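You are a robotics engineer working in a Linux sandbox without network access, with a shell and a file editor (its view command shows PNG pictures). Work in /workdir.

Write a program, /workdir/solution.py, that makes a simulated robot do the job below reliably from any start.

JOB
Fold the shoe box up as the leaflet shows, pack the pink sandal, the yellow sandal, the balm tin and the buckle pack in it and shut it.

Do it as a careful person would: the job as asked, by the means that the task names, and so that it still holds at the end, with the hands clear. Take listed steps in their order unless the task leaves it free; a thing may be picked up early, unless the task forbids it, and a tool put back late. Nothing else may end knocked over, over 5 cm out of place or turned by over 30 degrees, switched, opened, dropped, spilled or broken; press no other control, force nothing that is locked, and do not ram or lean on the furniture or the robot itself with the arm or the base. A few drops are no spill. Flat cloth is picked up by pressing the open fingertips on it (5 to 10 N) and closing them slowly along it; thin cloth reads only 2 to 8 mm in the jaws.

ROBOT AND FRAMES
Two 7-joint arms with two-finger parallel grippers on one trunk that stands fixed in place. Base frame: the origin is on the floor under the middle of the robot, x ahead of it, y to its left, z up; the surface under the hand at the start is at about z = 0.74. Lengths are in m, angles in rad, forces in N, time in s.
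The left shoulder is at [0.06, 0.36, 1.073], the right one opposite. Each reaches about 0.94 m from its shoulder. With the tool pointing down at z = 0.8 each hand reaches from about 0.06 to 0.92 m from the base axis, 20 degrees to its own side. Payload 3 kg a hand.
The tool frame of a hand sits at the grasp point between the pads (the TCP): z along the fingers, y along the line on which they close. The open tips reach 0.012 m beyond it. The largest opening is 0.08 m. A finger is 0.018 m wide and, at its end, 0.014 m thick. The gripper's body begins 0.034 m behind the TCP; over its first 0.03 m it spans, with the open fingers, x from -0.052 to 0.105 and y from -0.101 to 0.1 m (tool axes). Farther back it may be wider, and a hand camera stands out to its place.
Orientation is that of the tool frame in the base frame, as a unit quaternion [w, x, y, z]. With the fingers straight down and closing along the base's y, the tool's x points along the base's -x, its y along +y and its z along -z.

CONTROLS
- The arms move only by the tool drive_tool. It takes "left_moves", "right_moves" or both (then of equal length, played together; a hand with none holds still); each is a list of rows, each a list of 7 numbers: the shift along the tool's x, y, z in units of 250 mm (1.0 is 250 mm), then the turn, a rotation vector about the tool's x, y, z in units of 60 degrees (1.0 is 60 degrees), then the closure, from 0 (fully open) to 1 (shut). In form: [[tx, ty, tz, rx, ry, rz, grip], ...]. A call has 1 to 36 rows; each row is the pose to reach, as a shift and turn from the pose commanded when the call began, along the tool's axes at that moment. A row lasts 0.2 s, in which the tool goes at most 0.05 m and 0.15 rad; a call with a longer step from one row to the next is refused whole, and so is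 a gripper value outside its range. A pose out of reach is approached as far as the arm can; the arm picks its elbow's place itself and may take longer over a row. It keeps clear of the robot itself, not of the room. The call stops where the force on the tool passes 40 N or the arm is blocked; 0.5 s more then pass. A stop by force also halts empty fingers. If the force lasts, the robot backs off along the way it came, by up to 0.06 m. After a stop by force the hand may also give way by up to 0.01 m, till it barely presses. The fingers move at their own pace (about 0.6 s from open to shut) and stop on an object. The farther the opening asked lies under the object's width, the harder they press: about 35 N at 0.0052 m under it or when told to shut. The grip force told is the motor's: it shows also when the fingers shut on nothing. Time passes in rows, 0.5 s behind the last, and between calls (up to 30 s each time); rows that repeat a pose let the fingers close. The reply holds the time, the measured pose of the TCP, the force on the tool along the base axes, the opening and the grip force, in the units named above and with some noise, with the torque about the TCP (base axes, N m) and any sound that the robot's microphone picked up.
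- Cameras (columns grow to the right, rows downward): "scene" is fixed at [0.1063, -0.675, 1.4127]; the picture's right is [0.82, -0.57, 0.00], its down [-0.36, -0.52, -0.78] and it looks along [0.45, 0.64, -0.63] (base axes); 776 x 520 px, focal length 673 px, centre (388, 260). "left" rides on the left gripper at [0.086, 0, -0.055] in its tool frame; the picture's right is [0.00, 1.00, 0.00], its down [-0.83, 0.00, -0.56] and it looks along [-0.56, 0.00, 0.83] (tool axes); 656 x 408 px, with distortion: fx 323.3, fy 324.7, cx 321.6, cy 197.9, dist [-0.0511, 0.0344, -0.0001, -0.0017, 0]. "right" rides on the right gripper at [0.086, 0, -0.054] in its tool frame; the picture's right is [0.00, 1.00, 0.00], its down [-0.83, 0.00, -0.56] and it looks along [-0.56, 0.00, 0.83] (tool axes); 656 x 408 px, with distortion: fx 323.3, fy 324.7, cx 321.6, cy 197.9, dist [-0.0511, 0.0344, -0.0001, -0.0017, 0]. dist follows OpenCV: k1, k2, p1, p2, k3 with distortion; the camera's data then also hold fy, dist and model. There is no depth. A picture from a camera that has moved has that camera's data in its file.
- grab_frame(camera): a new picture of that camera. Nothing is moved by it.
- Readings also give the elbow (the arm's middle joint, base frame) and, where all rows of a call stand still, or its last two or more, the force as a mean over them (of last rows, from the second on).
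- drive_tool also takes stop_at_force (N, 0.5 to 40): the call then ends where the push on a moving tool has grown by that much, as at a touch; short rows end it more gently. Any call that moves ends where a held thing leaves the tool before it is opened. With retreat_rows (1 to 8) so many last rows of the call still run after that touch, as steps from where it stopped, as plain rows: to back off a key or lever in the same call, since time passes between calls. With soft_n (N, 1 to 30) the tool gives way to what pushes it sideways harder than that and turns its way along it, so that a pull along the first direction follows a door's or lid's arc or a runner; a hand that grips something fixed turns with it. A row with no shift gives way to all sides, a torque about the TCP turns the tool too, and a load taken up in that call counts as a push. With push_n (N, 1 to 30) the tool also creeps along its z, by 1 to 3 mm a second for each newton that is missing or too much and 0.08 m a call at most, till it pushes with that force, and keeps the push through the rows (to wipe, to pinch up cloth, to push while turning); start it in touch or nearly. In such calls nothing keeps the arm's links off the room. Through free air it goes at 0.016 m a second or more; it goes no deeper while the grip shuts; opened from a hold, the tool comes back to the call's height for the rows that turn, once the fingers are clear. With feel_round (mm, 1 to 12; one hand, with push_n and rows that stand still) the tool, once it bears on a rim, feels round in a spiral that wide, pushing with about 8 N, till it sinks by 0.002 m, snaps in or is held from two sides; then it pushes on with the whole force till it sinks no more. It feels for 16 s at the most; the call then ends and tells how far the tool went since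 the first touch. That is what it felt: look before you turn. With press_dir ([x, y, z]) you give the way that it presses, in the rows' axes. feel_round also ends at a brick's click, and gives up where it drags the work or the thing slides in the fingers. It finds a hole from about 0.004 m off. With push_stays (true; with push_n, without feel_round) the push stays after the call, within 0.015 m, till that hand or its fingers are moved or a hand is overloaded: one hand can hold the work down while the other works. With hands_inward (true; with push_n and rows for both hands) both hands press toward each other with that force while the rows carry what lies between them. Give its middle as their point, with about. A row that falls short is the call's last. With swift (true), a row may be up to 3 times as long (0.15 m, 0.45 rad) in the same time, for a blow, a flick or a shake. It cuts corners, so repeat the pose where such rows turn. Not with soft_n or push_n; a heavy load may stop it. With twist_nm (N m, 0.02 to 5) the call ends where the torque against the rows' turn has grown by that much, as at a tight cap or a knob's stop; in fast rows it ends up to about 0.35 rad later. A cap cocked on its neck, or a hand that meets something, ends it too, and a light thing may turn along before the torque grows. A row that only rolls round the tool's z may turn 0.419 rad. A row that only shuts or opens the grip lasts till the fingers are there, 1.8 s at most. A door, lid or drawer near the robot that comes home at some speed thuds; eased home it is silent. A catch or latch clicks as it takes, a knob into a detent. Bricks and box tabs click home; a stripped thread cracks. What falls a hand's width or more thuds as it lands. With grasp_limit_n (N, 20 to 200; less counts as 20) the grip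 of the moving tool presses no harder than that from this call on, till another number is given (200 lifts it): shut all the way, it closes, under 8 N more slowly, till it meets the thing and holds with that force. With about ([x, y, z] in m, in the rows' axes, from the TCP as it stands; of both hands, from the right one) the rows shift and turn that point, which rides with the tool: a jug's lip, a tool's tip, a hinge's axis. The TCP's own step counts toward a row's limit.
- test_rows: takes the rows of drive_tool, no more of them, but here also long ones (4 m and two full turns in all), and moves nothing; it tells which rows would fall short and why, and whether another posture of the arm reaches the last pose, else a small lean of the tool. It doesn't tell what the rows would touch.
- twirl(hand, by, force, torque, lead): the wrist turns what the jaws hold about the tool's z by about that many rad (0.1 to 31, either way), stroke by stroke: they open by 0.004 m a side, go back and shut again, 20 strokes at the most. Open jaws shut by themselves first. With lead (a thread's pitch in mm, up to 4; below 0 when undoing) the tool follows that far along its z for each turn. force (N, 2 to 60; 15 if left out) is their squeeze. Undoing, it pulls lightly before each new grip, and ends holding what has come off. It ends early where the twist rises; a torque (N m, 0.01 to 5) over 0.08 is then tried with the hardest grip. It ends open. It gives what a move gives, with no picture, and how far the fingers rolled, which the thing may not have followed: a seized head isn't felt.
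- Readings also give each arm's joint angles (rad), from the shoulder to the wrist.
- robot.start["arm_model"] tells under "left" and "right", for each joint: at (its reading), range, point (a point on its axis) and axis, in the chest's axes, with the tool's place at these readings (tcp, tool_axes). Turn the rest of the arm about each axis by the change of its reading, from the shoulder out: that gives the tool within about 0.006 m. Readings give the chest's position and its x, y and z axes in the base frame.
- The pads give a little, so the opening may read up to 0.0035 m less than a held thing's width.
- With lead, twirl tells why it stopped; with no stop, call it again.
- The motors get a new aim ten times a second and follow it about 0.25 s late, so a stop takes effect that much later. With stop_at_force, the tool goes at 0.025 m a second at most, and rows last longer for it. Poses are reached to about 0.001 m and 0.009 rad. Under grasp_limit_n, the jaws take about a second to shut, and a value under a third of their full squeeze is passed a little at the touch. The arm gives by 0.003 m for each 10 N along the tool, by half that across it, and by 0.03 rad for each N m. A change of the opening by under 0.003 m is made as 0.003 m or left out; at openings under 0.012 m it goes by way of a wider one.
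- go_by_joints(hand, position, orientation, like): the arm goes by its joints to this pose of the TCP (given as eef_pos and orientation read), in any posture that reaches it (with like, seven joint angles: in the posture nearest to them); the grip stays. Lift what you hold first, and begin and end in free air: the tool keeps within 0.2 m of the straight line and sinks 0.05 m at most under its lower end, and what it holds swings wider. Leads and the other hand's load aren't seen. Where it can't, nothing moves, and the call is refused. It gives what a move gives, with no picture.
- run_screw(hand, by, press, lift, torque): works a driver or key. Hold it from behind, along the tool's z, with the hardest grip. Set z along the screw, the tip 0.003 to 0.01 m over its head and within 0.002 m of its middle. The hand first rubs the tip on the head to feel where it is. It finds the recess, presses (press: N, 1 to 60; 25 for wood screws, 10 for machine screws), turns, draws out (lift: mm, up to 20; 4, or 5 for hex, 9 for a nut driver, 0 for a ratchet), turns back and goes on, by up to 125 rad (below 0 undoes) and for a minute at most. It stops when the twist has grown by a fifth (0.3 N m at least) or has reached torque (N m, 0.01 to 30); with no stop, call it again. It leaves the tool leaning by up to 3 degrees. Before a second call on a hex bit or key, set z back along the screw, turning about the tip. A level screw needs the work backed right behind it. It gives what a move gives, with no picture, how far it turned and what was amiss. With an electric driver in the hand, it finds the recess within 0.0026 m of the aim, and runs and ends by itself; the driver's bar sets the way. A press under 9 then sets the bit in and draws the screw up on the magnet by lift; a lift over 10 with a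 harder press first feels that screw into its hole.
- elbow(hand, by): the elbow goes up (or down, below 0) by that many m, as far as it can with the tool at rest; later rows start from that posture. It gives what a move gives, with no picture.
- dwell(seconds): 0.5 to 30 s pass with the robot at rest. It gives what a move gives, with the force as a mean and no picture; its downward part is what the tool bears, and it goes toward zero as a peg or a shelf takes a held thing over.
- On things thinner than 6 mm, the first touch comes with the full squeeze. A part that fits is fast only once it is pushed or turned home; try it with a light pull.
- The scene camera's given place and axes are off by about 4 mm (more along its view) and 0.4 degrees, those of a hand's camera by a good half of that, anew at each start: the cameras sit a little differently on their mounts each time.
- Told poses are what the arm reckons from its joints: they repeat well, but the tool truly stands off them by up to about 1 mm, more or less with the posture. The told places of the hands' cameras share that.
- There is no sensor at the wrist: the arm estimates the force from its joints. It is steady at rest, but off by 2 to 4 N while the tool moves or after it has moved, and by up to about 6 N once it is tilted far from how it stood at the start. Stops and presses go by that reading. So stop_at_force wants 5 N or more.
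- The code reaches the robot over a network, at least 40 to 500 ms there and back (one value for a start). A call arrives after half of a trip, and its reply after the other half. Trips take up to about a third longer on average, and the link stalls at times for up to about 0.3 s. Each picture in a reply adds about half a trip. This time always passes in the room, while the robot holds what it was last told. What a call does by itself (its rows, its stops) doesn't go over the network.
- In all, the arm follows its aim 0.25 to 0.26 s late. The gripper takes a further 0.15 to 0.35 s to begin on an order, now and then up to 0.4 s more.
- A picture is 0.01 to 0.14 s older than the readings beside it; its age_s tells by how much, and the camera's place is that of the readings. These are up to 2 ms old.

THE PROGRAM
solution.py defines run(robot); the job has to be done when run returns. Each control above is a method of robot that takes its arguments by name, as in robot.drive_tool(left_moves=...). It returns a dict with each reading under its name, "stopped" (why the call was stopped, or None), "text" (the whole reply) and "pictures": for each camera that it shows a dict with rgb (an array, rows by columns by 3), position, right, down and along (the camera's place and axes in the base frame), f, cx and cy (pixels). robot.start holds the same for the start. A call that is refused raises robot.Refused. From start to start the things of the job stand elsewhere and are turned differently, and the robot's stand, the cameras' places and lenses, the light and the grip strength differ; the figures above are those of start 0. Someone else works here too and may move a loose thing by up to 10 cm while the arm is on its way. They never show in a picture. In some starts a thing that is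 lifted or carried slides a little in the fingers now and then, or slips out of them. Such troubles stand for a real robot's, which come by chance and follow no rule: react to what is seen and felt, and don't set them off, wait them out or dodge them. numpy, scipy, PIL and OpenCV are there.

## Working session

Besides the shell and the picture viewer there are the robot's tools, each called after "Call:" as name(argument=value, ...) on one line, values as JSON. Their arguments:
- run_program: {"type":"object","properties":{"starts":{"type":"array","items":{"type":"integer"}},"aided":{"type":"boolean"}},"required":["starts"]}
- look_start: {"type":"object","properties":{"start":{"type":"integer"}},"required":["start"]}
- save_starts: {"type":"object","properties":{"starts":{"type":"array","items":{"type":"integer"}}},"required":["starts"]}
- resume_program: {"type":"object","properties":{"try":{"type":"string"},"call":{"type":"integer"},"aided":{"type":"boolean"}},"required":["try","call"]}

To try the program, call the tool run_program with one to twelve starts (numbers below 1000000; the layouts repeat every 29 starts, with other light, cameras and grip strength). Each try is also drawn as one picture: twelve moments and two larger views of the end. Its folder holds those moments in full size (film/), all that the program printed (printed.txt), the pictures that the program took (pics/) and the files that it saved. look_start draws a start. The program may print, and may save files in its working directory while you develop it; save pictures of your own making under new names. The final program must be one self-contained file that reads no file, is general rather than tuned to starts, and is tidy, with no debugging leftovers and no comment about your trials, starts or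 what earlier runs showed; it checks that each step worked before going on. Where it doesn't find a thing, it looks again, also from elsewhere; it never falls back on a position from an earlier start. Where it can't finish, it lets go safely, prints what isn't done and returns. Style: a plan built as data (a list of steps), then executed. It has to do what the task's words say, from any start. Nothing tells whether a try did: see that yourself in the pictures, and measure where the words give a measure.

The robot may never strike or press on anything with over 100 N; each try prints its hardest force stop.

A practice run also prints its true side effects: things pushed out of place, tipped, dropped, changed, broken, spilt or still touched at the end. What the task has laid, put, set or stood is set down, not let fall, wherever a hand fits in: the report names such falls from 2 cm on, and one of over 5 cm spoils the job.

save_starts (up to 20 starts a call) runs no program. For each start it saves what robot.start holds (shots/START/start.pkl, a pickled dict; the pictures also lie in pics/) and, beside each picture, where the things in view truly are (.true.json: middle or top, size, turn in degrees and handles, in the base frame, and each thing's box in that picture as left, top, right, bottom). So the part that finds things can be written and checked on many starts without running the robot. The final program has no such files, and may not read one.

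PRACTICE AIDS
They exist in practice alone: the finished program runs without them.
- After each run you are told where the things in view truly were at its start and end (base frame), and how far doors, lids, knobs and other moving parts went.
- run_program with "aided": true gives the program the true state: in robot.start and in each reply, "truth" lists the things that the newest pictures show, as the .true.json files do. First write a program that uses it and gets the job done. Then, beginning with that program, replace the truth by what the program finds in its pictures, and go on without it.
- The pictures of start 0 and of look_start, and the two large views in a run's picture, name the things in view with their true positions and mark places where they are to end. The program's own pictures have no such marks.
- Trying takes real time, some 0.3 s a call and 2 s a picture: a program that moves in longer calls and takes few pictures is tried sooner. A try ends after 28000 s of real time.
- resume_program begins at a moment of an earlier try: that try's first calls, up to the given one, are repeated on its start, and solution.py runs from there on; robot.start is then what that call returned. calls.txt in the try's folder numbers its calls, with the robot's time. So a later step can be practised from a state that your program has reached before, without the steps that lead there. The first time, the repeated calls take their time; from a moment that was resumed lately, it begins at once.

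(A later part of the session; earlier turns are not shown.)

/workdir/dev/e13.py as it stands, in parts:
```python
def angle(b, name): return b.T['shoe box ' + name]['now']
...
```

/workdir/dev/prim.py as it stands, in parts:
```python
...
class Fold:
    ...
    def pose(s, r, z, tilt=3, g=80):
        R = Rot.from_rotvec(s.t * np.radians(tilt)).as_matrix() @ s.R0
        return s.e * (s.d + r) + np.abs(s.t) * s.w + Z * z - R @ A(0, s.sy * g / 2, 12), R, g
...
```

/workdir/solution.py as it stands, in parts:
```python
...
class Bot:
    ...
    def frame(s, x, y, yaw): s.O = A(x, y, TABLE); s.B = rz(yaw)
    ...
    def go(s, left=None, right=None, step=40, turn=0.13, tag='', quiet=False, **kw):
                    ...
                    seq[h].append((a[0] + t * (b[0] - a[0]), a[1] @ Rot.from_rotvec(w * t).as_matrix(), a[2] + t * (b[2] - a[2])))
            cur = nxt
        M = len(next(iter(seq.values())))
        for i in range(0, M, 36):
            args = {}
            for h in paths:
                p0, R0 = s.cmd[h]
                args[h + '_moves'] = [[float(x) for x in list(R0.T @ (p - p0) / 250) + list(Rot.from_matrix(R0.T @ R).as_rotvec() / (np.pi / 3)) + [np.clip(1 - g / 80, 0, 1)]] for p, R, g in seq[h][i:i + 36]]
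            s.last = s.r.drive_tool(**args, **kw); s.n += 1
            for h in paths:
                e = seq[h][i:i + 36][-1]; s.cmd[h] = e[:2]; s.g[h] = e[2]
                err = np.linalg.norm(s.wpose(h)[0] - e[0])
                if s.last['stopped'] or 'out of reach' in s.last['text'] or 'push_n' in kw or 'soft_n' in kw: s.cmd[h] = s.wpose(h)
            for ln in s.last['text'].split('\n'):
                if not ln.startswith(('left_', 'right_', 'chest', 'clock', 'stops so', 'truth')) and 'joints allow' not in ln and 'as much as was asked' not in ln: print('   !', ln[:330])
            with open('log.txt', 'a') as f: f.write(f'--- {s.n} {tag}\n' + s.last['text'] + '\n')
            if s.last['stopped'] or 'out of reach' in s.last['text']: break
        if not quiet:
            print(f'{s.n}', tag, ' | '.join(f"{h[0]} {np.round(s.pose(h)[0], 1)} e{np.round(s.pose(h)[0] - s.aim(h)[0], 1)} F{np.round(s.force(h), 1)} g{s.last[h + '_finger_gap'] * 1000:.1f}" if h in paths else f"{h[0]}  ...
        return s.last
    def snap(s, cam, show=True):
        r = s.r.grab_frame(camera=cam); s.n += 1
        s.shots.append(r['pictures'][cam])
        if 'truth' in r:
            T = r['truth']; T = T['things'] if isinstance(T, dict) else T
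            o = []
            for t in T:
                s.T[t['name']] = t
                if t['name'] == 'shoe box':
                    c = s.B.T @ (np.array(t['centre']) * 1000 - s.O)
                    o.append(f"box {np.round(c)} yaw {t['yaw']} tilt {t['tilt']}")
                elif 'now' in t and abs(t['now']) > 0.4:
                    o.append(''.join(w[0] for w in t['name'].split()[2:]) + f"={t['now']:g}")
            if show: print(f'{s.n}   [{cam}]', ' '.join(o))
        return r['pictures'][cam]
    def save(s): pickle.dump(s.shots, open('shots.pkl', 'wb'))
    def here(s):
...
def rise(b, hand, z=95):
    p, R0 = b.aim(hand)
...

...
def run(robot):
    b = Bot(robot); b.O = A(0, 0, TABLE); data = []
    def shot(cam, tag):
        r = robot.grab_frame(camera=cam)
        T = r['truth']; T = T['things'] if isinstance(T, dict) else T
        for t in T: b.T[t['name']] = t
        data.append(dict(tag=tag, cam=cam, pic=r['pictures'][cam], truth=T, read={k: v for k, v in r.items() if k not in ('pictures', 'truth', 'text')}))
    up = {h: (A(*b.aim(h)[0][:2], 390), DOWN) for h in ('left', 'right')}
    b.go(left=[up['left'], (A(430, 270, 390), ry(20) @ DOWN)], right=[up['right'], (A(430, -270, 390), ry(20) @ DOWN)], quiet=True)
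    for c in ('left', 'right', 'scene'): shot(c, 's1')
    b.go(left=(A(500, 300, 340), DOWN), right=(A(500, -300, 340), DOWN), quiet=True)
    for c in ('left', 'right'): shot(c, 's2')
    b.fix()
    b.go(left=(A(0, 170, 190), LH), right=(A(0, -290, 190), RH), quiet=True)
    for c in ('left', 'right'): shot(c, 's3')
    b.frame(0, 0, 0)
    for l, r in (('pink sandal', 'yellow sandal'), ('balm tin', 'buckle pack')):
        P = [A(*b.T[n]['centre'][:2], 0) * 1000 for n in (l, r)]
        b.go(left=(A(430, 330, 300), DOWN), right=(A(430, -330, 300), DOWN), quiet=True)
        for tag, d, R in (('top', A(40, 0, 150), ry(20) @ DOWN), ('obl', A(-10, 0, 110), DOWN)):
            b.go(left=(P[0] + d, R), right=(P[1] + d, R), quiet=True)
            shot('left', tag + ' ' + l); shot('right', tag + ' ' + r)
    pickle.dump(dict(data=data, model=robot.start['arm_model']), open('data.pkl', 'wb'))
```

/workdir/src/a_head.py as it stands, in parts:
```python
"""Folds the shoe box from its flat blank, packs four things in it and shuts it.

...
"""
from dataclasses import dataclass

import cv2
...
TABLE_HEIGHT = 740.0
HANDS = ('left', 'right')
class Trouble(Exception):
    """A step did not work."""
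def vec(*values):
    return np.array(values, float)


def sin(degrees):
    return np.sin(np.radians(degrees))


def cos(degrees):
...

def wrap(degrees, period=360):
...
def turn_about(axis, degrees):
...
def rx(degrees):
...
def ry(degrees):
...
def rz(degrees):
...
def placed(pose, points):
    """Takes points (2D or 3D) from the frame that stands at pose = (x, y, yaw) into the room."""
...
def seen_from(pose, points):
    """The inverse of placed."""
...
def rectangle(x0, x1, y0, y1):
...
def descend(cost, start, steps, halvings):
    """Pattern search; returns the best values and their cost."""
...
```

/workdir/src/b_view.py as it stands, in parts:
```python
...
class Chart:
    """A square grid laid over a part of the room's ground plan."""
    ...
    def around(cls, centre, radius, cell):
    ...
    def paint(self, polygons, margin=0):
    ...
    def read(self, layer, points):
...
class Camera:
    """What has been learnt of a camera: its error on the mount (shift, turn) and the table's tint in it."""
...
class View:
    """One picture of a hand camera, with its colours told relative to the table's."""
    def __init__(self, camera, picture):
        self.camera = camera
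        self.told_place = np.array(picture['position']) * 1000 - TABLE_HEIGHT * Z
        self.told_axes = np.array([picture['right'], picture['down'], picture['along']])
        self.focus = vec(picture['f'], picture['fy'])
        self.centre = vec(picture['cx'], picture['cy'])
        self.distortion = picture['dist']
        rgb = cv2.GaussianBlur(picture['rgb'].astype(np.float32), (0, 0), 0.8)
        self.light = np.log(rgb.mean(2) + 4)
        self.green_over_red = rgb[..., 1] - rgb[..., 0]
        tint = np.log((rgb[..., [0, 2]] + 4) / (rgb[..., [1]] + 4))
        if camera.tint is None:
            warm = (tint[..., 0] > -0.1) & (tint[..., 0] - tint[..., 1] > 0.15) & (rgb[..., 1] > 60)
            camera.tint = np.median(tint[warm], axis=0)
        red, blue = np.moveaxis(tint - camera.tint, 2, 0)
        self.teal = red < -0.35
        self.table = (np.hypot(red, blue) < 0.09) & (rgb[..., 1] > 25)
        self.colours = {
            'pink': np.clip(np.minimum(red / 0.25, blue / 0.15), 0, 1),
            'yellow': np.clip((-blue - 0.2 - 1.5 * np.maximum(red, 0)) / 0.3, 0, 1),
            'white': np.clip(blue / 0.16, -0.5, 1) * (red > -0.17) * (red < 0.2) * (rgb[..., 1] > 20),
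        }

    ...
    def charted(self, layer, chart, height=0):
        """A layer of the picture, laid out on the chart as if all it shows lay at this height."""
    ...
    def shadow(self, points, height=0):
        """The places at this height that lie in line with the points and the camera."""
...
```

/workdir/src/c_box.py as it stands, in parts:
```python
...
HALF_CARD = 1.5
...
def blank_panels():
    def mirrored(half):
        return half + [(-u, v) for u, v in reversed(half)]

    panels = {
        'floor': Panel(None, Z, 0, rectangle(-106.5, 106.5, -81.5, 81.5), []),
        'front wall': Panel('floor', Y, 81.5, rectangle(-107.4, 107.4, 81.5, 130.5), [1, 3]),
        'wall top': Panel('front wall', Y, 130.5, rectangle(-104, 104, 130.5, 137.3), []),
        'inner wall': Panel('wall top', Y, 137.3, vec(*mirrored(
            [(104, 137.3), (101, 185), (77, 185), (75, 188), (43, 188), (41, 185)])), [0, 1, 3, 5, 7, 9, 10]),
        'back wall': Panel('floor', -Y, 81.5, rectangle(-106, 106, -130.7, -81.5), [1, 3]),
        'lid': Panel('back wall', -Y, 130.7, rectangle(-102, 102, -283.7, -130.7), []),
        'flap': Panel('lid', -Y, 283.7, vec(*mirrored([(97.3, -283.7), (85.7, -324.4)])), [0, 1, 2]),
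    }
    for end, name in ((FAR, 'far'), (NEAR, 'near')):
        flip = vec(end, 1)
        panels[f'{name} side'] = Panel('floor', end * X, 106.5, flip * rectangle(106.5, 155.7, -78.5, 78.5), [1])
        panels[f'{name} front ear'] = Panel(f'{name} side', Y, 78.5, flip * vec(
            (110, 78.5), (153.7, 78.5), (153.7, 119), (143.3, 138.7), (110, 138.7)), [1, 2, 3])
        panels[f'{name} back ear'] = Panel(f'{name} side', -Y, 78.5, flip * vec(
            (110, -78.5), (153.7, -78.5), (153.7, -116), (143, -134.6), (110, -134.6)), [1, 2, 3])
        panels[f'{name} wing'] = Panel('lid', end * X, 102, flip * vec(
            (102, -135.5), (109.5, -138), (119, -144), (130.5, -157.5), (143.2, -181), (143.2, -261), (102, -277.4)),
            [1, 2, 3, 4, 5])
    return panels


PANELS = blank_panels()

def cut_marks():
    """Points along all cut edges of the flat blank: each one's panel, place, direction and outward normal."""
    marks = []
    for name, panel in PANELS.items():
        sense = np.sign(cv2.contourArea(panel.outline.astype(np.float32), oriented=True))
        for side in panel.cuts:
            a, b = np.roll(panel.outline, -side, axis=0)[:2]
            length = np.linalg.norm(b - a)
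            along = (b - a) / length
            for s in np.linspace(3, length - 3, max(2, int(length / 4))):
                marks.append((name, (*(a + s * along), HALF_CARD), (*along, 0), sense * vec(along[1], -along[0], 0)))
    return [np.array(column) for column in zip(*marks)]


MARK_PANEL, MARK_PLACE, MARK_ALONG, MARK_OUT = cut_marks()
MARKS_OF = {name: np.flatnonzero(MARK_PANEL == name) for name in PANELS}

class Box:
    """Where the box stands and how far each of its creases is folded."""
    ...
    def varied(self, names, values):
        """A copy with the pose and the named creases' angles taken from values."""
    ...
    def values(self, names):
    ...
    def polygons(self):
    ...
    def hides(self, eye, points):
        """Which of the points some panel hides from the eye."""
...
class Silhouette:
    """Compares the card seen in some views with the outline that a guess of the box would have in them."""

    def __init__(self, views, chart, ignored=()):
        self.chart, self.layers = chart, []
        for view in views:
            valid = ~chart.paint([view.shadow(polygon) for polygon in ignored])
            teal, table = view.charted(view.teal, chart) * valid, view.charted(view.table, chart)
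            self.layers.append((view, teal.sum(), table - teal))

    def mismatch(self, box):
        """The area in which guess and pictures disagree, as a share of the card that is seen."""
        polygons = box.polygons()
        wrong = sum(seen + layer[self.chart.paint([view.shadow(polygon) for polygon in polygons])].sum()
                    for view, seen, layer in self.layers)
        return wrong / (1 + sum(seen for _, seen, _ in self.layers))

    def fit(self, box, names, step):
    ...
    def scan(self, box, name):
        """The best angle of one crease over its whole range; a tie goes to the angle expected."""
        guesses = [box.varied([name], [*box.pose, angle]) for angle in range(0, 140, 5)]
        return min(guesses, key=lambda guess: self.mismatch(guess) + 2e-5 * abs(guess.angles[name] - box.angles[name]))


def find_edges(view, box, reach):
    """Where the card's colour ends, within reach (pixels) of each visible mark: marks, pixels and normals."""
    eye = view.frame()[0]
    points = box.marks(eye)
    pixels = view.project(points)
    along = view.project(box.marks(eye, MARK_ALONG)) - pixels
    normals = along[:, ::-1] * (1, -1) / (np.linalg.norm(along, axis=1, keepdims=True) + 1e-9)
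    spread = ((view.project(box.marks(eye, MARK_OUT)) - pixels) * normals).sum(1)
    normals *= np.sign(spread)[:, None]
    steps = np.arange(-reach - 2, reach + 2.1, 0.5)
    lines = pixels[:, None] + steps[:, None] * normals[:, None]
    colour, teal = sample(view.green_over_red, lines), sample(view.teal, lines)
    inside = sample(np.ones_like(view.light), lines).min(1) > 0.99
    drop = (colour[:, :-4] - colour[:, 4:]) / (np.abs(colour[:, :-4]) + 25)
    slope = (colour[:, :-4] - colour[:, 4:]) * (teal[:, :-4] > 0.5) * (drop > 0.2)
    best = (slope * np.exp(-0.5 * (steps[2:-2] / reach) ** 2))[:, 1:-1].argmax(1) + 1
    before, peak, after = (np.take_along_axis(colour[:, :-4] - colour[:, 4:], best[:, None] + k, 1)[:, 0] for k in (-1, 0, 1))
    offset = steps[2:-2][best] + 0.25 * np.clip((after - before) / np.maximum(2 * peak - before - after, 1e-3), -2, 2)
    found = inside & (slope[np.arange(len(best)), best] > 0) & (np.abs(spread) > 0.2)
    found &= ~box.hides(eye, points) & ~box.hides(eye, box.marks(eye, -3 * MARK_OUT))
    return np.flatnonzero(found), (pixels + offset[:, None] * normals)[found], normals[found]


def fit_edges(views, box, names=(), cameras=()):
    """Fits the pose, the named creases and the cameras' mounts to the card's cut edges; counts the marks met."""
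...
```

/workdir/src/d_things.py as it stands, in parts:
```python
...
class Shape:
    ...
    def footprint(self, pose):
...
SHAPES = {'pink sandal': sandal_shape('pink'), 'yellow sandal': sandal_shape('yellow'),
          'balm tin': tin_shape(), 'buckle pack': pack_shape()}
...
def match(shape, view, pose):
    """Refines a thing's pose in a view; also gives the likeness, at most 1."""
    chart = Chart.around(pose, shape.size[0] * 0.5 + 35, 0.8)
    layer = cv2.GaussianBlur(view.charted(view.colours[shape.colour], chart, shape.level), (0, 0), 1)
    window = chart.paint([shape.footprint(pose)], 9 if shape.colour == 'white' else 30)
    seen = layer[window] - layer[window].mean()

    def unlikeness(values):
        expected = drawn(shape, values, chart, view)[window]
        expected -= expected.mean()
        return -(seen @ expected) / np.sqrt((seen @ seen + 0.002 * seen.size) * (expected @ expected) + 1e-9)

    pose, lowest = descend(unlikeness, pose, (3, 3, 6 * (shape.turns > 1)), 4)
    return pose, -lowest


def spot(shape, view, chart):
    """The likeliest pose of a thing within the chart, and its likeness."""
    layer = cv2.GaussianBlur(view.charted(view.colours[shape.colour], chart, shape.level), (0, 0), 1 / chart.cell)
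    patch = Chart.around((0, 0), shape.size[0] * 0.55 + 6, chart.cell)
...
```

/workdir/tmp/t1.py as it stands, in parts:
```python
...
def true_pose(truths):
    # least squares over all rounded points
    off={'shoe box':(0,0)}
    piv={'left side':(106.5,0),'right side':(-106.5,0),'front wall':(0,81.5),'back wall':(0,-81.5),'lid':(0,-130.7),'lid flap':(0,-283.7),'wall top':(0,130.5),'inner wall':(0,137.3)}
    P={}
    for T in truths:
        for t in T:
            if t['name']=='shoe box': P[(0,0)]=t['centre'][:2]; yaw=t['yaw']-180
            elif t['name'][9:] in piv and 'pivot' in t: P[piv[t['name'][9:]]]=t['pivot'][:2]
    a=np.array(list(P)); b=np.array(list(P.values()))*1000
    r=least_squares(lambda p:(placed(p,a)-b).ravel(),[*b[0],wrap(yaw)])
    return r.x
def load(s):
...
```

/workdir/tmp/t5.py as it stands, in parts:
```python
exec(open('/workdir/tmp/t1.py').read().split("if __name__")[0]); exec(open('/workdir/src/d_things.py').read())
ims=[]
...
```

```bash
cd /workdir; python3 - <<'E'
s=open('src/c_box.py').read()
a=s.index('def cut_marks():'); b=s.index('MARKS_OF =')
s=s[:a]+'''def edge_marks():
    """Points along the blank's cut edges and creases: panel, crease ('' at a cut), place, direction, outward normal."""
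    marks = []

    def along_edge(panel, crease, a, b, outward):
        length = np.linalg.norm(b - a)
        for s in np.linspace(3, length - 3, max(2, int(length / 4))):
            marks.append((panel, crease, (*(a + s * (b - a) / length), HALF_CARD), (*(b - a) / length, 0), outward))

    for name, panel in PANELS.items():
        sense = np.sign(cv2.contourArea(panel.outline.astype(np.float32), oriented=True))
        for side in panel.cuts:
            a, b = np.roll(panel.outline, -side, axis=0)[:2]
            along_edge(name, '', a, b, sense * vec(b[1] - a[1], a[0] - b[0], 0) / np.linalg.norm(b - a))
        if panel.parent:
            a, b = panel.outline[np.abs(panel.outline @ panel.outward[:2] - panel.crease) < 0.1]
            for owner, outward in ((name, -panel.outward), (panel.parent, panel.outward)):
                along_edge(owner, name, a + outward[:2], b + outward[:2], outward)
    return [np.array(column) for column in zip(*marks)]


MARK_PANEL, MARK_CREASE, MARK_PLACE, MARK_ALONG, MARK_OUT = edge_marks()
'''+s[b:]
s=s.replace('''    found &= ~box.hides(eye, points)''','''    found &= np.isin(MARK_CREASE, [''] + [name for name, angle in box.angles.items() if angle > 45])
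    found &= ~box.hides(eye, points)''')
s=s.replace('''    def __init__(self, views, chart, ignored=()):
        self.chart, self.layers = chart, []
        for view in views:
            valid = ~chart.paint([view.shadow(polygon) for polygon in ignored])
            teal, table = view.charted(view.teal, chart) * valid, view.charted(view.table, chart)
''','''    def __init__(self, views, chart, leaflet_x=np.inf):
        self.chart, self.layers = chart, []
        for view in views:
            teal = view.charted(view.teal, chart) * (chart.points[..., 0] < leaflet_x)
            table = view.charted(view.table, chart)
''')
s=s.replace("for angle in range(0, 140, 5)]","for angle in range(-40 if 'ear' in name else 0, 140, 5)]")
s+='''

def find_blank(views):
    """The flat blank, looked for all over the table; None if there is too little card in sight."""
    chart = Chart(100, 1000, -650, 650, 4)
    teal = np.max([view.charted(view.teal, chart) for view in views], axis=0) > 0.5
    count, labels, stats, _ = cv2.connectedComponentsWithStats(teal.astype(np.uint8))
    if count < 2 or stats[1:, cv2.CC_STAT_AREA].max() * chart.cell ** 2 < 70000:
        return None
    middle = chart.points[labels == 1 + stats[1:, cv2.CC_STAT_AREA].argmax()].mean(0)
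    silhouette = Silhouette(views, chart)
    guesses = [Box((*placed((*middle, yaw), (0, 60)), yaw)) for yaw in range(-180, 180, 15)]
    fits = [silhouette.fit(guess, [], 8) for guess in sorted(guesses, key=silhouette.mismatch)[:4]]
    return fit_edges(views, min(fits, key=silhouette.mismatch))[0]


def track_box(views, box, moved, leaflet_x):
    """Follows the box into new views, in which the creases named in moved may stand at any angle."""
    silhouette = Silhouette(views, Chart.around(placed(box.pose, (0, -60)), 450, 3), leaflet_x)
    for step in (16, 4):
        for name in moved:
            box = silhouette.scan(box, name)
        box = silhouette.fit(box, moved if step == 4 else [], step)
    box, met = fit_edges(views, box, [name for name in PANELS if name in moved or box.angles[name]])
    return box, met, silhouette.mismatch(box)
'''
open('src/c_box.py','w').write(s)
s=open('src/b_view.py').read()
s=s.replace("(np.hypot(red, blue) < 0.09) & (rgb[..., 1] > 25)","(np.hypot(red, blue) < 0.09) & (blue < 0.06) & (rgb[..., 1] > 25)")
open('src/b_view.py','w').write(s)
s=open('src/d_things.py').read()
s=s.replace('''    pose, lowest = descend(unlikeness, pose, (3, 3, 6 * (shape.turns > 1)), 4)
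    return pose, -lowest
''','''    pose, lowest = descend(unlikeness, pose, (3, 3, 6 * (shape.turns > 1)), 4)
    if shape.colour != 'white':
        return pose, -lowest
    distance = chart.distance(chart.paint([shape.footprint(pose)]))
    standing_free = view.charted(view.table | view.teal, chart, shape.level)[(distance > 8) & (distance < 22)].mean()
    return pose, -lowest * min(1, 0.2 + standing_free)
''')
s+='''

# ---------------------------------------------------------------------------------------------------- the table

ROOM = Chart(100, 1000, -700, 700, 2)
REACH = 770
SHOULDER = {'left': vec(60, 360), 'right': vec(60, -360)}
KEEP_CLEAR = [rectangle(-182, 182, -285, 165), rectangle(-115, 115, -338, 200), rectangle(-40, 40, -450, 290)]
NEEDS_TABLE = vec((-170, 52), (-158, -248))
NEEDS_ROOM = vec((160, 150), (205, 90), (205, 40), (205, -10), (205, -60), (205, -110), (192, -215), (192, -280))


class Table:
    """The table top as a survey shows it: its near edge, what stands on it for good, and where it is bare."""

    def __init__(self, views, covered):
        x, y = np.moveaxis(ROOM.points, 2, 0)
        seen = np.max([view.charted(view.table, ROOM) for view in views], axis=0) > 0.5
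        seen = cv2.morphologyEx(seen.astype(np.uint8), cv2.MORPH_CLOSE, np.ones((2, 2), np.uint8))
        seen = cv2.morphologyEx(seen, cv2.MORPH_OPEN, np.ones((5, 5), np.uint8)) > 0
        self.edge = np.percentile(x[0, seen[np.abs(y[:, 0]) < 450].argmax(1)], 30)
        ground = (seen | ROOM.paint(covered, 6)) & (x >= self.edge)
        fixed = (~ground & (x > self.edge + 10) & (y < 460)).astype(np.uint8)
        fixed = cv2.morphologyEx(fixed, cv2.MORPH_OPEN, np.ones((11, 11), np.uint8)) > 0
        self.room = ROOM.distance(fixed) - ROOM.distance(~fixed)
        self.inland = ROOM.distance(fixed | (x < self.edge) | (~ground & (y >= 460)))
        self.leaflet_x = x[fixed & (x > self.edge + 250) & (np.abs(y) < 300)].min()

    def margin(self, pose):
        """The room to spare for the hands, between the table's edge and the leaflet, with the blank at this pose."""
        return min(placed(pose, NEEDS_TABLE)[:, 0].min() - self.edge, ROOM.read(self.room, placed(pose, NEEDS_ROOM)).min())

    def work_pose(self, obstacles):
        """The best pose of the blank for folding it, sparing the obstacles (polygons) where that costs little."""
        def merit(pose):
            in_the_way = sum(overlap(polygon, work_zone(pose)) for polygon in obstacles)
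            return (min(self.margin(pose), 12) - 2 * in_the_way
                    - 0.05 * abs(pose[1] - 80) - 0.25 * abs(pose[2]) - 0.02 * abs(pose[0] - 500))

        return vec(*max(((x, y, yaw) for x in np.arange(self.edge + 160, self.edge + 290, 4)
                         for y in range(50, 111, 15) for yaw in range(-8, 9, 2)), key=merit))


def work_zone(pose):
    return [placed(pose, polygon) for polygon in KEEP_CLEAR]


def overlap(polygon, others):
    """Whether a convex polygon meets any of the other convex polygons."""
    return any(cv2.intersectConvexConvex(np.float32(polygon), np.float32(other))[0] > 0 for other in others)
'''
open('src/d_things.py','w').write(s)
E
cat > tmp/t6.py <<'E'
exec(open('/workdir/tmp/t1.py').read().split("if __name__")[0]); exec(open('/workdir/src/d_things.py').read())
ims=[]
for s in [int(a) for a in sys.argv[1:]]:
    D,cams,V=load(s); tp=true_pose([d['truth'] for d in D]); t=time.time()
    sv=[V[i] for i in (0,1,3,4)]; b=find_blank(sv); t1=time.time()
    views=[V[i] for i in (0,1,3,4,5,6)]; b,met=fit_edges(views,b,cameras=list(cams.values()))
    th={n:sorted((spot(SHAPES[n],v,ROOM) for v in sv),key=lambda f:-f[1]) for n in SHAPES}; t2=time.time()
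    print(s,b.pose-tp,[[round(float(f[1]),2) for f in v] for v in th.values()])
    fp=[SHAPES[n].footprint(f[0][0]) for n,f in th.items()]
    tb=Table(sv,[p[:,:2] for p in b.polygons()]+fp); wp=tb.work_pose(fp); print('  edge',tb.edge,tb.leaflet_x,wp,tb.margin(wp),t1-t,t2-t1,time.time()-t2)
    t=time.time(); b2,met,mm=track_box([V[5]],Box(b.pose+[60,-70,10]),['far side','near side'],tb.leaflet_x); print('  track',b2.pose-tp,{k:round(v,1) for k,v in b2.angles.items() if v},len(met),mm,time.time()-t)
    im=np.dstack([np.clip(tb.inland*8,0,200),(tb.room<0)*255,ROOM.paint([p[:,:2] for p in b.polygons()]+fp)*150+ROOM.paint(work_zone(wp))*100]).astype('u1')
    ims.append(im.transpose(1,0,2)[::-1,::-1])
cv2.imwrite('tmp/a.png',np.vstack([np.hstack(ims[:2]),np.hstack(ims[2:])]))
E
python3 tmp/t6.py 0 5 8 21
```

```text
0 [0.02 0.49 0.09] [[0.92, 0.41, 0.33, 0.23], [0.87, 0.86, 0.39, 0.05], [0.8, 0.72, 0.31, 0.26], [0.94, 0.64, 0.5, 0.42]]
  edge 248.0 626 [420.  95.   0.] 2.0 0.9234893321990967 3.2512943744659424 0.5863990783691406
  track [0.18 0.09 0.14] {'far side': np.float64(63.9), 'near side': np.float64(0.7)} 301 0.023853116 0.2713737487792969
5 [-0.67 -0.53 -0.07] [[0.91, 0.44, 0.3, 0.2], [0.9, 0.02, 0.0, 0.0], [0.76, 0.45, 0.42, 0.41], [0.85, 0.82, 0.51, 0.43]]
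  edge 248.0 658 [476.  80.  -6.] 13.625 0.8094086647033691 2.9391088485717773 0.6511015892028809
  track [-0.8  -0.31 -0.12] {'far side': np.float64(59.4), 'near side': np.float64(-0.5)} 275 0.029118601 0.29109811782836914
8 [-0.   -0.66 -0.19] [[0.87, 0.86, 0.47, 0.37], [0.91, 0.0, 0.0, 0.0], [0.87, 0.43, 0.4, 0.32], [0.88, 0.85, 0.45, 0.45]]
  edge 248.0 694 [476.  50.  -2.] 30.9375 0.9243710041046143 3.0411758422851562 0.5436375141143799
  track [ 0.08 -0.6  -0.14] {'far side': np.float64(61.0), 'near side': np.float64(-0.0)} 291 0.018914124 0.2796750068664551
21 [-0.56  0.21  0.03] [[0.91, 0.41, 0.26, 0.24], [0.9, 0.89, 0.06, 0.06], [0.75, 0.68, 0.31, 0.12], [0.94, 0.59, 0.5, 0.45]]
  edge 224.0 558 [400. 110.  -6.] -7.0628586 0.8745899200439453 3.089834690093994 0.5879688262939453
  track [ 0.34  0.14 -0.09] {'far side': np.float64(63.2), 'near side': np.float64(2.1)} 270 0.025355594 0.29332804679870605
```

View /workdir/tmp/a.png

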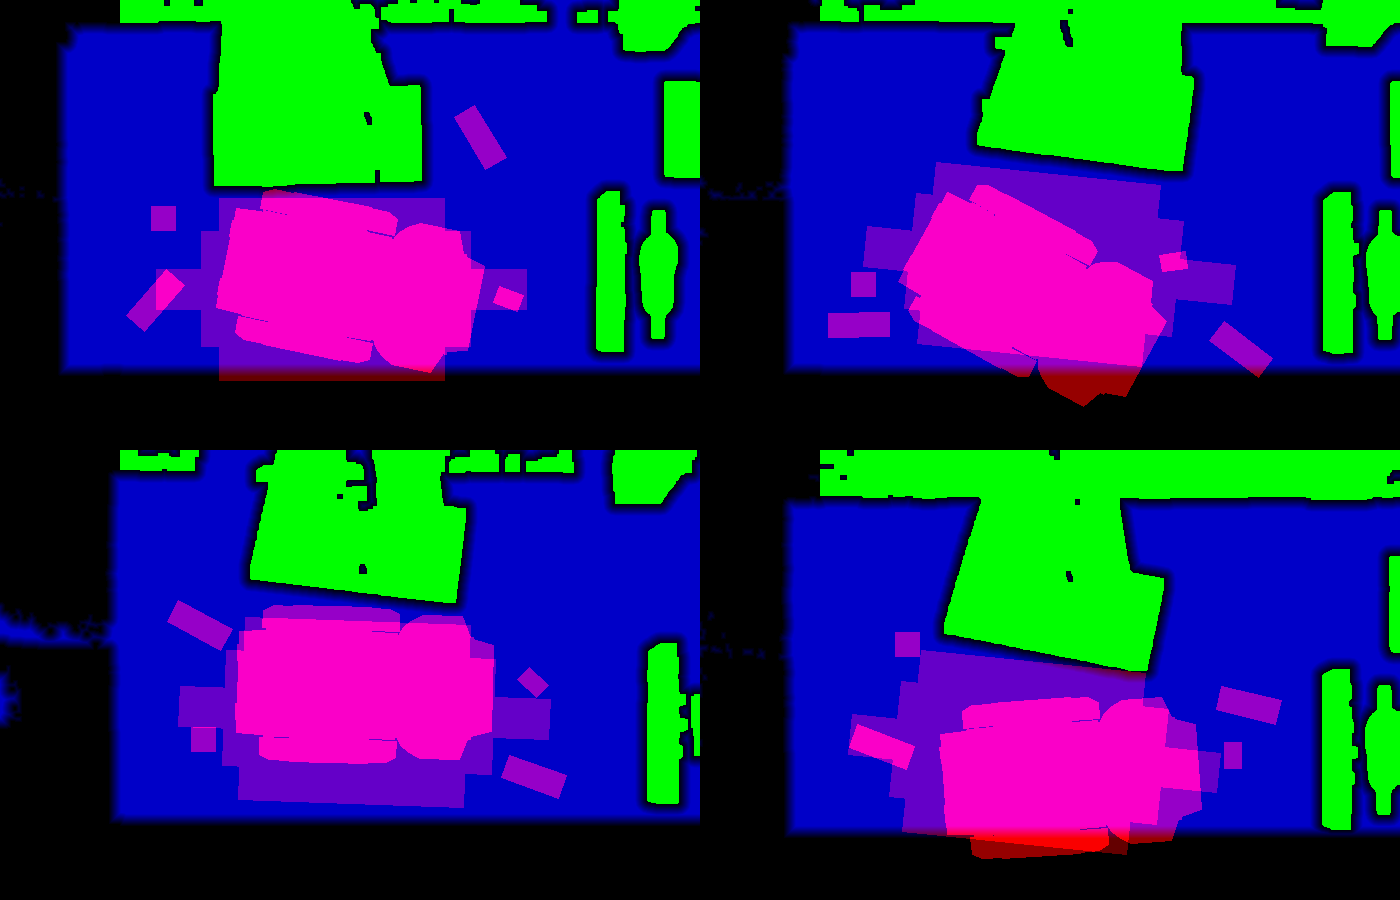

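```bash
cd /workdir; cat > tmp/t7.py <<'E'
exec(open('/workdir/tmp/t1.py').read().split("if __name__")[0])
D,cams,V=load(8); tp=true_pose([d['truth'] for d in D]); views=[V[i] for i in (0,1,3,4,5,6)]; b,met=fit_edges(views,fit_edges(views,Box(tp))[0],cameras=list(cams.values()))
si=Silhouette([V[5]],Chart.around(placed(b.pose,(0,-60)),450,3),694)
for n in ('far side','near side'): print(np.array([si.mismatch(b.varied([n],[*b.pose,a]))*100 for a in range(0,140,10)]))
box=Box(b.pose+[60,-70,10]); moved=['far side','near side']
for step in (16,4):
    for name in moved: box=si.scan(box,name)
    print(box.values(moved)[3:]); box=si.fit(box,moved if step==4 else [],step); print(box.pose-b.pose,box.values(moved)[3:],si.mismatch(box))
v,seen,layer=si.layers[0]; im=np.dstack([layer*100+100]*3).astype('u1'); m=si.chart.paint([v.shadow(p) for p in b.polygons()]); im[...,2]=m*200
im2=im.copy(); im2[...,2]=si.chart.paint([v.shadow(p) for p in box.polygons()])*200
cv2.imwrite('tmp/a.png',cv2.resize(np.hstack([im,im2]),None,fx=2,fy=2,interpolation=0))
E
python3 tmp/t7.py
```

```text
[0.73 1.29 1.95 2.38 2.5  2.44 1.97 2.15 2.84 4.44 6.17 8.31 8.78 8.78]
[0.73 1.3  1.93 2.31 2.47 2.41 2.02 2.13 3.22 4.8  6.77 8.84 9.51 9.51]
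[115.  35.]
[ 9. -2. -2.] [115.  35.] 0.085164554
[80. 20.]
[ 4. -2. -1.] [72. 12.] 0.02006528
```

View /workdir/tmp/a.png

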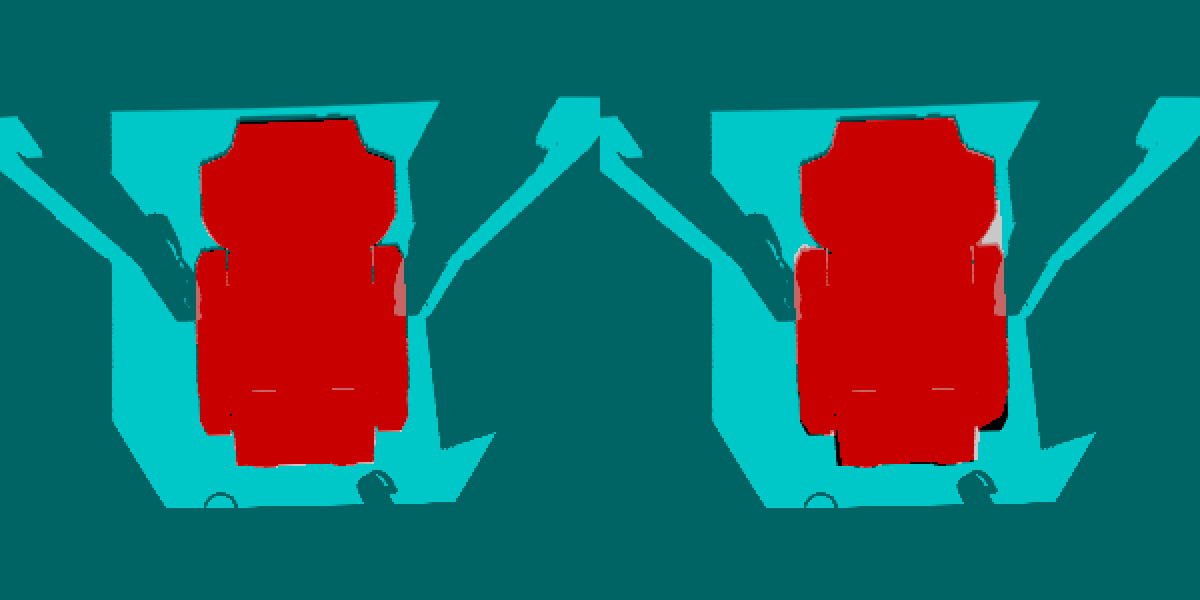

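```bash
cd /workdir; python3 - <<'E'
s=open('src/c_box.py').read()
s=s.replace('''    for step in (16, 4):
        for name in moved:
            box = silhouette.scan(box, name)
        box = silhouette.fit(box, moved if step == 4 else [], step)
''','''    box = silhouette.fit(box, [], 16)
    for _ in range(2 if moved else 0):
        for name in moved:
            box = silhouette.scan(box, name)
        box = silhouette.fit(box, moved, 4)
''')
s=s.replace('''            teal = view.charted(view.teal, chart) * (chart.points[..., 0] < leaflet_x)
            table = view.charted(view.table, chart)
''','''            eye = view.frame()[0]
            nearness = eye[2] ** 2 / (eye[2] ** 2 + ((chart.points - eye[:2]) ** 2).sum(2))
            teal = view.charted(view.teal, chart) * nearness * (chart.points[..., 0] < leaflet_x)
            table = view.charted(view.table, chart) * nearness
''')
open('src/c_box.py','w').write(s)
s=open('src/a_head.py').read()
s=s.replace("from dataclasses import dataclass\n","from dataclasses import dataclass, replace\n")
open('src/a_head.py','w').write(s)
E
cat > src/e_arms.py <<'E'


# ---------------------------------------------------------------------------------------------------- the arms

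DOWN = np.diag([-1.0, 1.0, -1.0])                           # fingers down, closing along v, camera toward the robot
ACROSS = {'left': rz(-90) @ DOWN, 'right': rz(90) @ DOWN}   # fingers down, closing along u, camera on its own side
WIDE = 80.0             # the jaws' largest opening
TIP = 12.0              # from the grasp point to the finger's end
FINGER = 14.0           # a finger's thickness
HALF_FINGER = 9.0       # half a finger's width
ORIGIN = vec(0, 0, 0)


@dataclass(frozen=True)
class Pose:
    """A hand's grasp point, its turn and its opening."""
    place: np.ndarray
    turn: np.ndarray
    gap: float = WIDE

    @classmethod
    def with_point(cls, point, at, turn, gap):
        """The pose that puts a point of the hand (tool axes) at a place."""
        return cls(at - turn @ point, turn, gap)

    def shifted(self, x=0, y=0, z=0):
        return replace(self, place=self.place + (x, y, z))

    def at_height(self, z):
        return self.shifted(z=z - self.place[2])

    def opened(self, gap):
        return replace(self, gap=gap)

    def within(self, frame):
        """This pose, given in the frame (x, y, yaw), as a pose in the room."""
        return Pose(placed(frame, self.place), rz(frame[2]) @ self.turn, self.gap)

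    def turn_to(self, other):
        return Rotation.from_matrix(self.turn.T @ other.turn).as_rotvec(degrees=True)

    def toward(self, other, share):
        return Pose(self.place + share * (other.place - self.place), self.turn @ turn_about(self.turn_to(other), share),
                    self.gap + share * (other.gap - self.gap))


class Arms:
    """Drives the hands along lists of poses and keeps the last readings."""

    def __init__(self, robot):
        self.robot, self.reply, self.heard = robot, robot.start, ''
        self.aim = {hand: self.measured(hand) for hand in HANDS}

    def measured(self, hand):
        w, x, y, z = self.reply[f'{hand}_orientation']
        return Pose(np.array(self.reply[f'{hand}_eef_pos']) * 1000 - TABLE_HEIGHT * Z,
                    Rotation.from_quat([x, y, z, w]).as_matrix(), self.reply[f'{hand}_finger_gap'] * 1000)

    def force(self, hand):
        return np.array(self.reply[f'{hand}_force'])

    def call(self, control, **arguments):
        try:
            self.reply = getattr(self.robot, control)(**arguments)
        except self.robot.Refused as refusal:
            raise Trouble(f'the robot refused a move: {refusal}') from refusal
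        self.heard += ''.join(line for line in self.reply['text'].splitlines() if line.startswith('heard'))

    def wait(self, seconds):
        self.call('dwell', seconds=seconds)

    def rows_of(self, paths, step):
        """Cuts the paths, which are played together, into steps that fit in a row."""
        rows, last = [], {hand: self.aim[hand] for hand in paths}
        for k in range(max(map(len, paths.values()))):
            goal = {hand: path[min(k, len(path) - 1)] for hand, path in paths.items()}
            count = 1 + int(max(max(np.linalg.norm(goal[hand].place - last[hand].place) / step,
                                    np.linalg.norm(last[hand].turn_to(goal[hand])) / 7.5) for hand in paths) - 1e-6)
            rows += [{hand: last[hand].toward(goal[hand], (i + 1) / count) for hand in paths} for i in range(count)]
            last = goal
        return rows

    def attempt(self, paths, step=40, **options):
        """Drives along the paths; returns why the arms fell short of their end, or None."""
        rows = self.rows_of(paths, step)
        for first in range(0, len(rows), 36):
            batch = rows[first:first + 36]
            moves = {f'{hand}_moves': [[*map(float, self.aim[hand].turn.T @ (row[hand].place - self.aim[hand].place) / 250),
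                                        *map(float, self.aim[hand].turn_to(row[hand]) / 60),
                                        float(np.clip(1 - row[hand].gap / WIDE, 0, 1))] for row in batch] for hand in paths}
            self.call('drive_tool', **moves, **options)
            failure = self.reply['stopped'] or ('a pose is out of reach' if 'out of reach' in self.reply['text'] else None)
            for hand in paths:
                self.aim[hand] = batch[-1][hand]
                if failure:
                    self.aim[hand] = self.measured(hand).opened(self.aim[hand].gap)
                elif 'push_n' in options:
                    self.aim[hand] = replace(self.aim[hand], place=self.measured(hand).place)
            if failure:
                return failure
        return None

    def drive(self, paths, step=40, **options):
        failure = self.attempt(paths, step, **options)
        if failure:
            raise Trouble(failure)

    def settle(self, hands):
        """In free air a hand stands where it is told to, which shows how far a press has shifted its aim."""
        for hand in hands:
            aim, measured = self.aim[hand], self.measured(hand)
            if np.linalg.norm(aim.place - measured.place) > 1.2:
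                self.aim[hand] = replace(self.aim[hand], place=measured.place)
            if np.linalg.norm(aim.turn_to(measured)) > 0.7:
                self.aim[hand] = replace(self.aim[hand], turn=measured.turn)

    def lift(self, hands, height):
        low = [hand for hand in hands if self.aim[hand].place[2] < height - 5]
        if low:
            self.attempt({hand: [self.aim[hand].at_height(height)] for hand in low})
            self.settle(low)

    def travel(self, goals, height=110):
        """Takes hands to their goals through free air, at no less than this height."""
        self.lift(goals, height)
        paths = {}
        for hand, goal in goals.items():
            over = goal.at_height(max(goal.place[2], height))
            halfway = self.aim[hand].toward(over, 0.5)
            if np.linalg.norm(self.aim[hand].turn_to(over)) > 120:
                halfway = replace(halfway, turn=rz((wrist_yaw(hand, self.aim[hand]) + wrist_yaw(hand, over)) / 2) @ DOWN)
            paths[hand] = [halfway, over, goal]
        self.drive(paths)
        self.settle(goals)


WRIST_MIDDLE = {'left': -60, 'right': 60}


def wrist_yaw(hand, pose):
    """The hand's turn about the vertical from DOWN, counted the way that its wrist can turn."""
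    yaw = np.degrees(np.arctan2(-pose.turn[0, 1], pose.turn[1, 1]))
    return WRIST_MIDDLE[hand] + wrap(yaw - WRIST_MIDDLE[hand])
E
cat > src/f_job.py <<'E'


# ---------------------------------------------------------------------------------------------------- the job's state

LOOKOUT = {'left': Pose(vec(0, 160, 150), ACROSS['left']), 'right': Pose(vec(0, -280, 150), ACROSS['right'])}
SURVEY_ROUNDS = [[(410, 260, 390, 25), (500, 300, 340, 0)], [(450, 150, 420, 15), (560, 380, 380, 10)]]
LIKE_ENOUGH = 0.62


def check(condition, complaint):
    if not condition:
        raise Trouble(complaint)


@dataclass(frozen=True)
class Hold:
    """How one hand keeps the blank in place while the other folds: by pressing on it or by gripping its front wall."""
    hand: str
    pose: Pose
    grips: bool = False


ON_FLOOR = Hold('right', Pose(vec(0, -46, 18), rx(14) @ ACROSS['right'], 70))
BETWEEN_SIDES = Hold('right', Pose(vec(0, -62, 18), rx(20) @ DOWN, 0))
ON_LID = Hold('right', Pose(vec(0, -195, 18), rx(8) @ ACROSS['right'], 70))
ON_LID_ROOT = Hold('left', Pose(vec(0, -152, 18), rx(-12) @ ACROSS['left'], 70))
ON_INNER_WALL = Hold('left', Pose(vec(0, 165, 18), rx(-8) @ ACROSS['left'], 70))
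BY_FRONT_WALL = Hold('left', Pose(vec(0, 78, 30), DOWN, 40), grips=True)


class Job:
    """The robot and all that it knows of the scene."""

    def __init__(self, robot):
        self.robot, self.arms = robot, Arms(robot)
        self.cameras = {hand: Camera(np.zeros(6)) for hand in HANDS}
        self.box = self.table = self.work_pose = None
        self.things = {}        # the pose of each thing that lies on the table
        self.packed = []
        self.carried = None     # the hand that holds a thing
        self.surveys = 0

    def view(self, hand):
        return View(self.cameras[hand], self.robot.grab_frame(camera=hand)['pictures'][hand])

    def angle(self, name):
        return self.box.angles[name]

    def safe_height(self):
        """The height at which the fingers pass over the whole box."""
        return max(110, max(polygon[:, 2].max() for polygon in self.box.polygons()) + 40) if self.box else 300

    def attempt(self, hand, path, **options):
        return self.arms.attempt({hand: [pose.within(self.box.pose) for pose in path]}, **options)

    def go(self, hand, path, **options):
        """Drives a hand along poses given in the box frame."""
        self.arms.drive({hand: [pose.within(self.box.pose) for pose in path]}, **options)

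    def travel(self, **goals):
        height = self.safe_height()
        self.arms.travel({hand: goal.within(self.box.pose) for hand, goal in goals.items()}, height)

    def lookout(self, hand):
        return LOOKOUT[hand].at_height(max(LOOKOUT[hand].place[2], self.safe_height()))

    def survey_views(self):
        """Pictures of the whole table from high up, from other places at each call."""
        views = []
        for x, y, z, lean in SURVEY_ROUNDS[self.surveys % len(SURVEY_ROUNDS)]:
            self.arms.travel({hand: Pose(vec(x, side * y, z), ry(lean) @ DOWN) for hand, side in zip(HANDS, (1, -1))}, 340)
            views += [self.view(hand) for hand in HANDS]
        self.surveys += 1
        return views

    def find_things(self, views, names):
        """Notes where the views show the named things; returns the names of those not seen."""
        missing = []
        for name in names:
            pose, likeness = max((spot(SHAPES[name], view, ROOM) for view in views), key=lambda found: found[1])
            if likeness > LIKE_ENOUGH:
                self.things[name] = pose
            else:
                missing.append(name)
        return missing

    def look(self, hands, **expected):
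        """Brings the box's pose and angles up to date; the creases just worked on come with the angles expected."""
        expected = {name.replace('_', ' '): angle for name, angle in expected.items()}
        views = [self.view(hand) for hand in hands]
        box, met, mismatch = track_box(views, Box(self.box.pose, self.box.angles | expected), list(expected), self.table.leaflet_x)
        check(len(met) > 40 and mismatch < 0.2, 'the box is not seen as it should be')
        self.box = box
        return views

    def look_from_lookout(self, hand, **expected):
        self.travel(**{hand: self.lookout(hand)})
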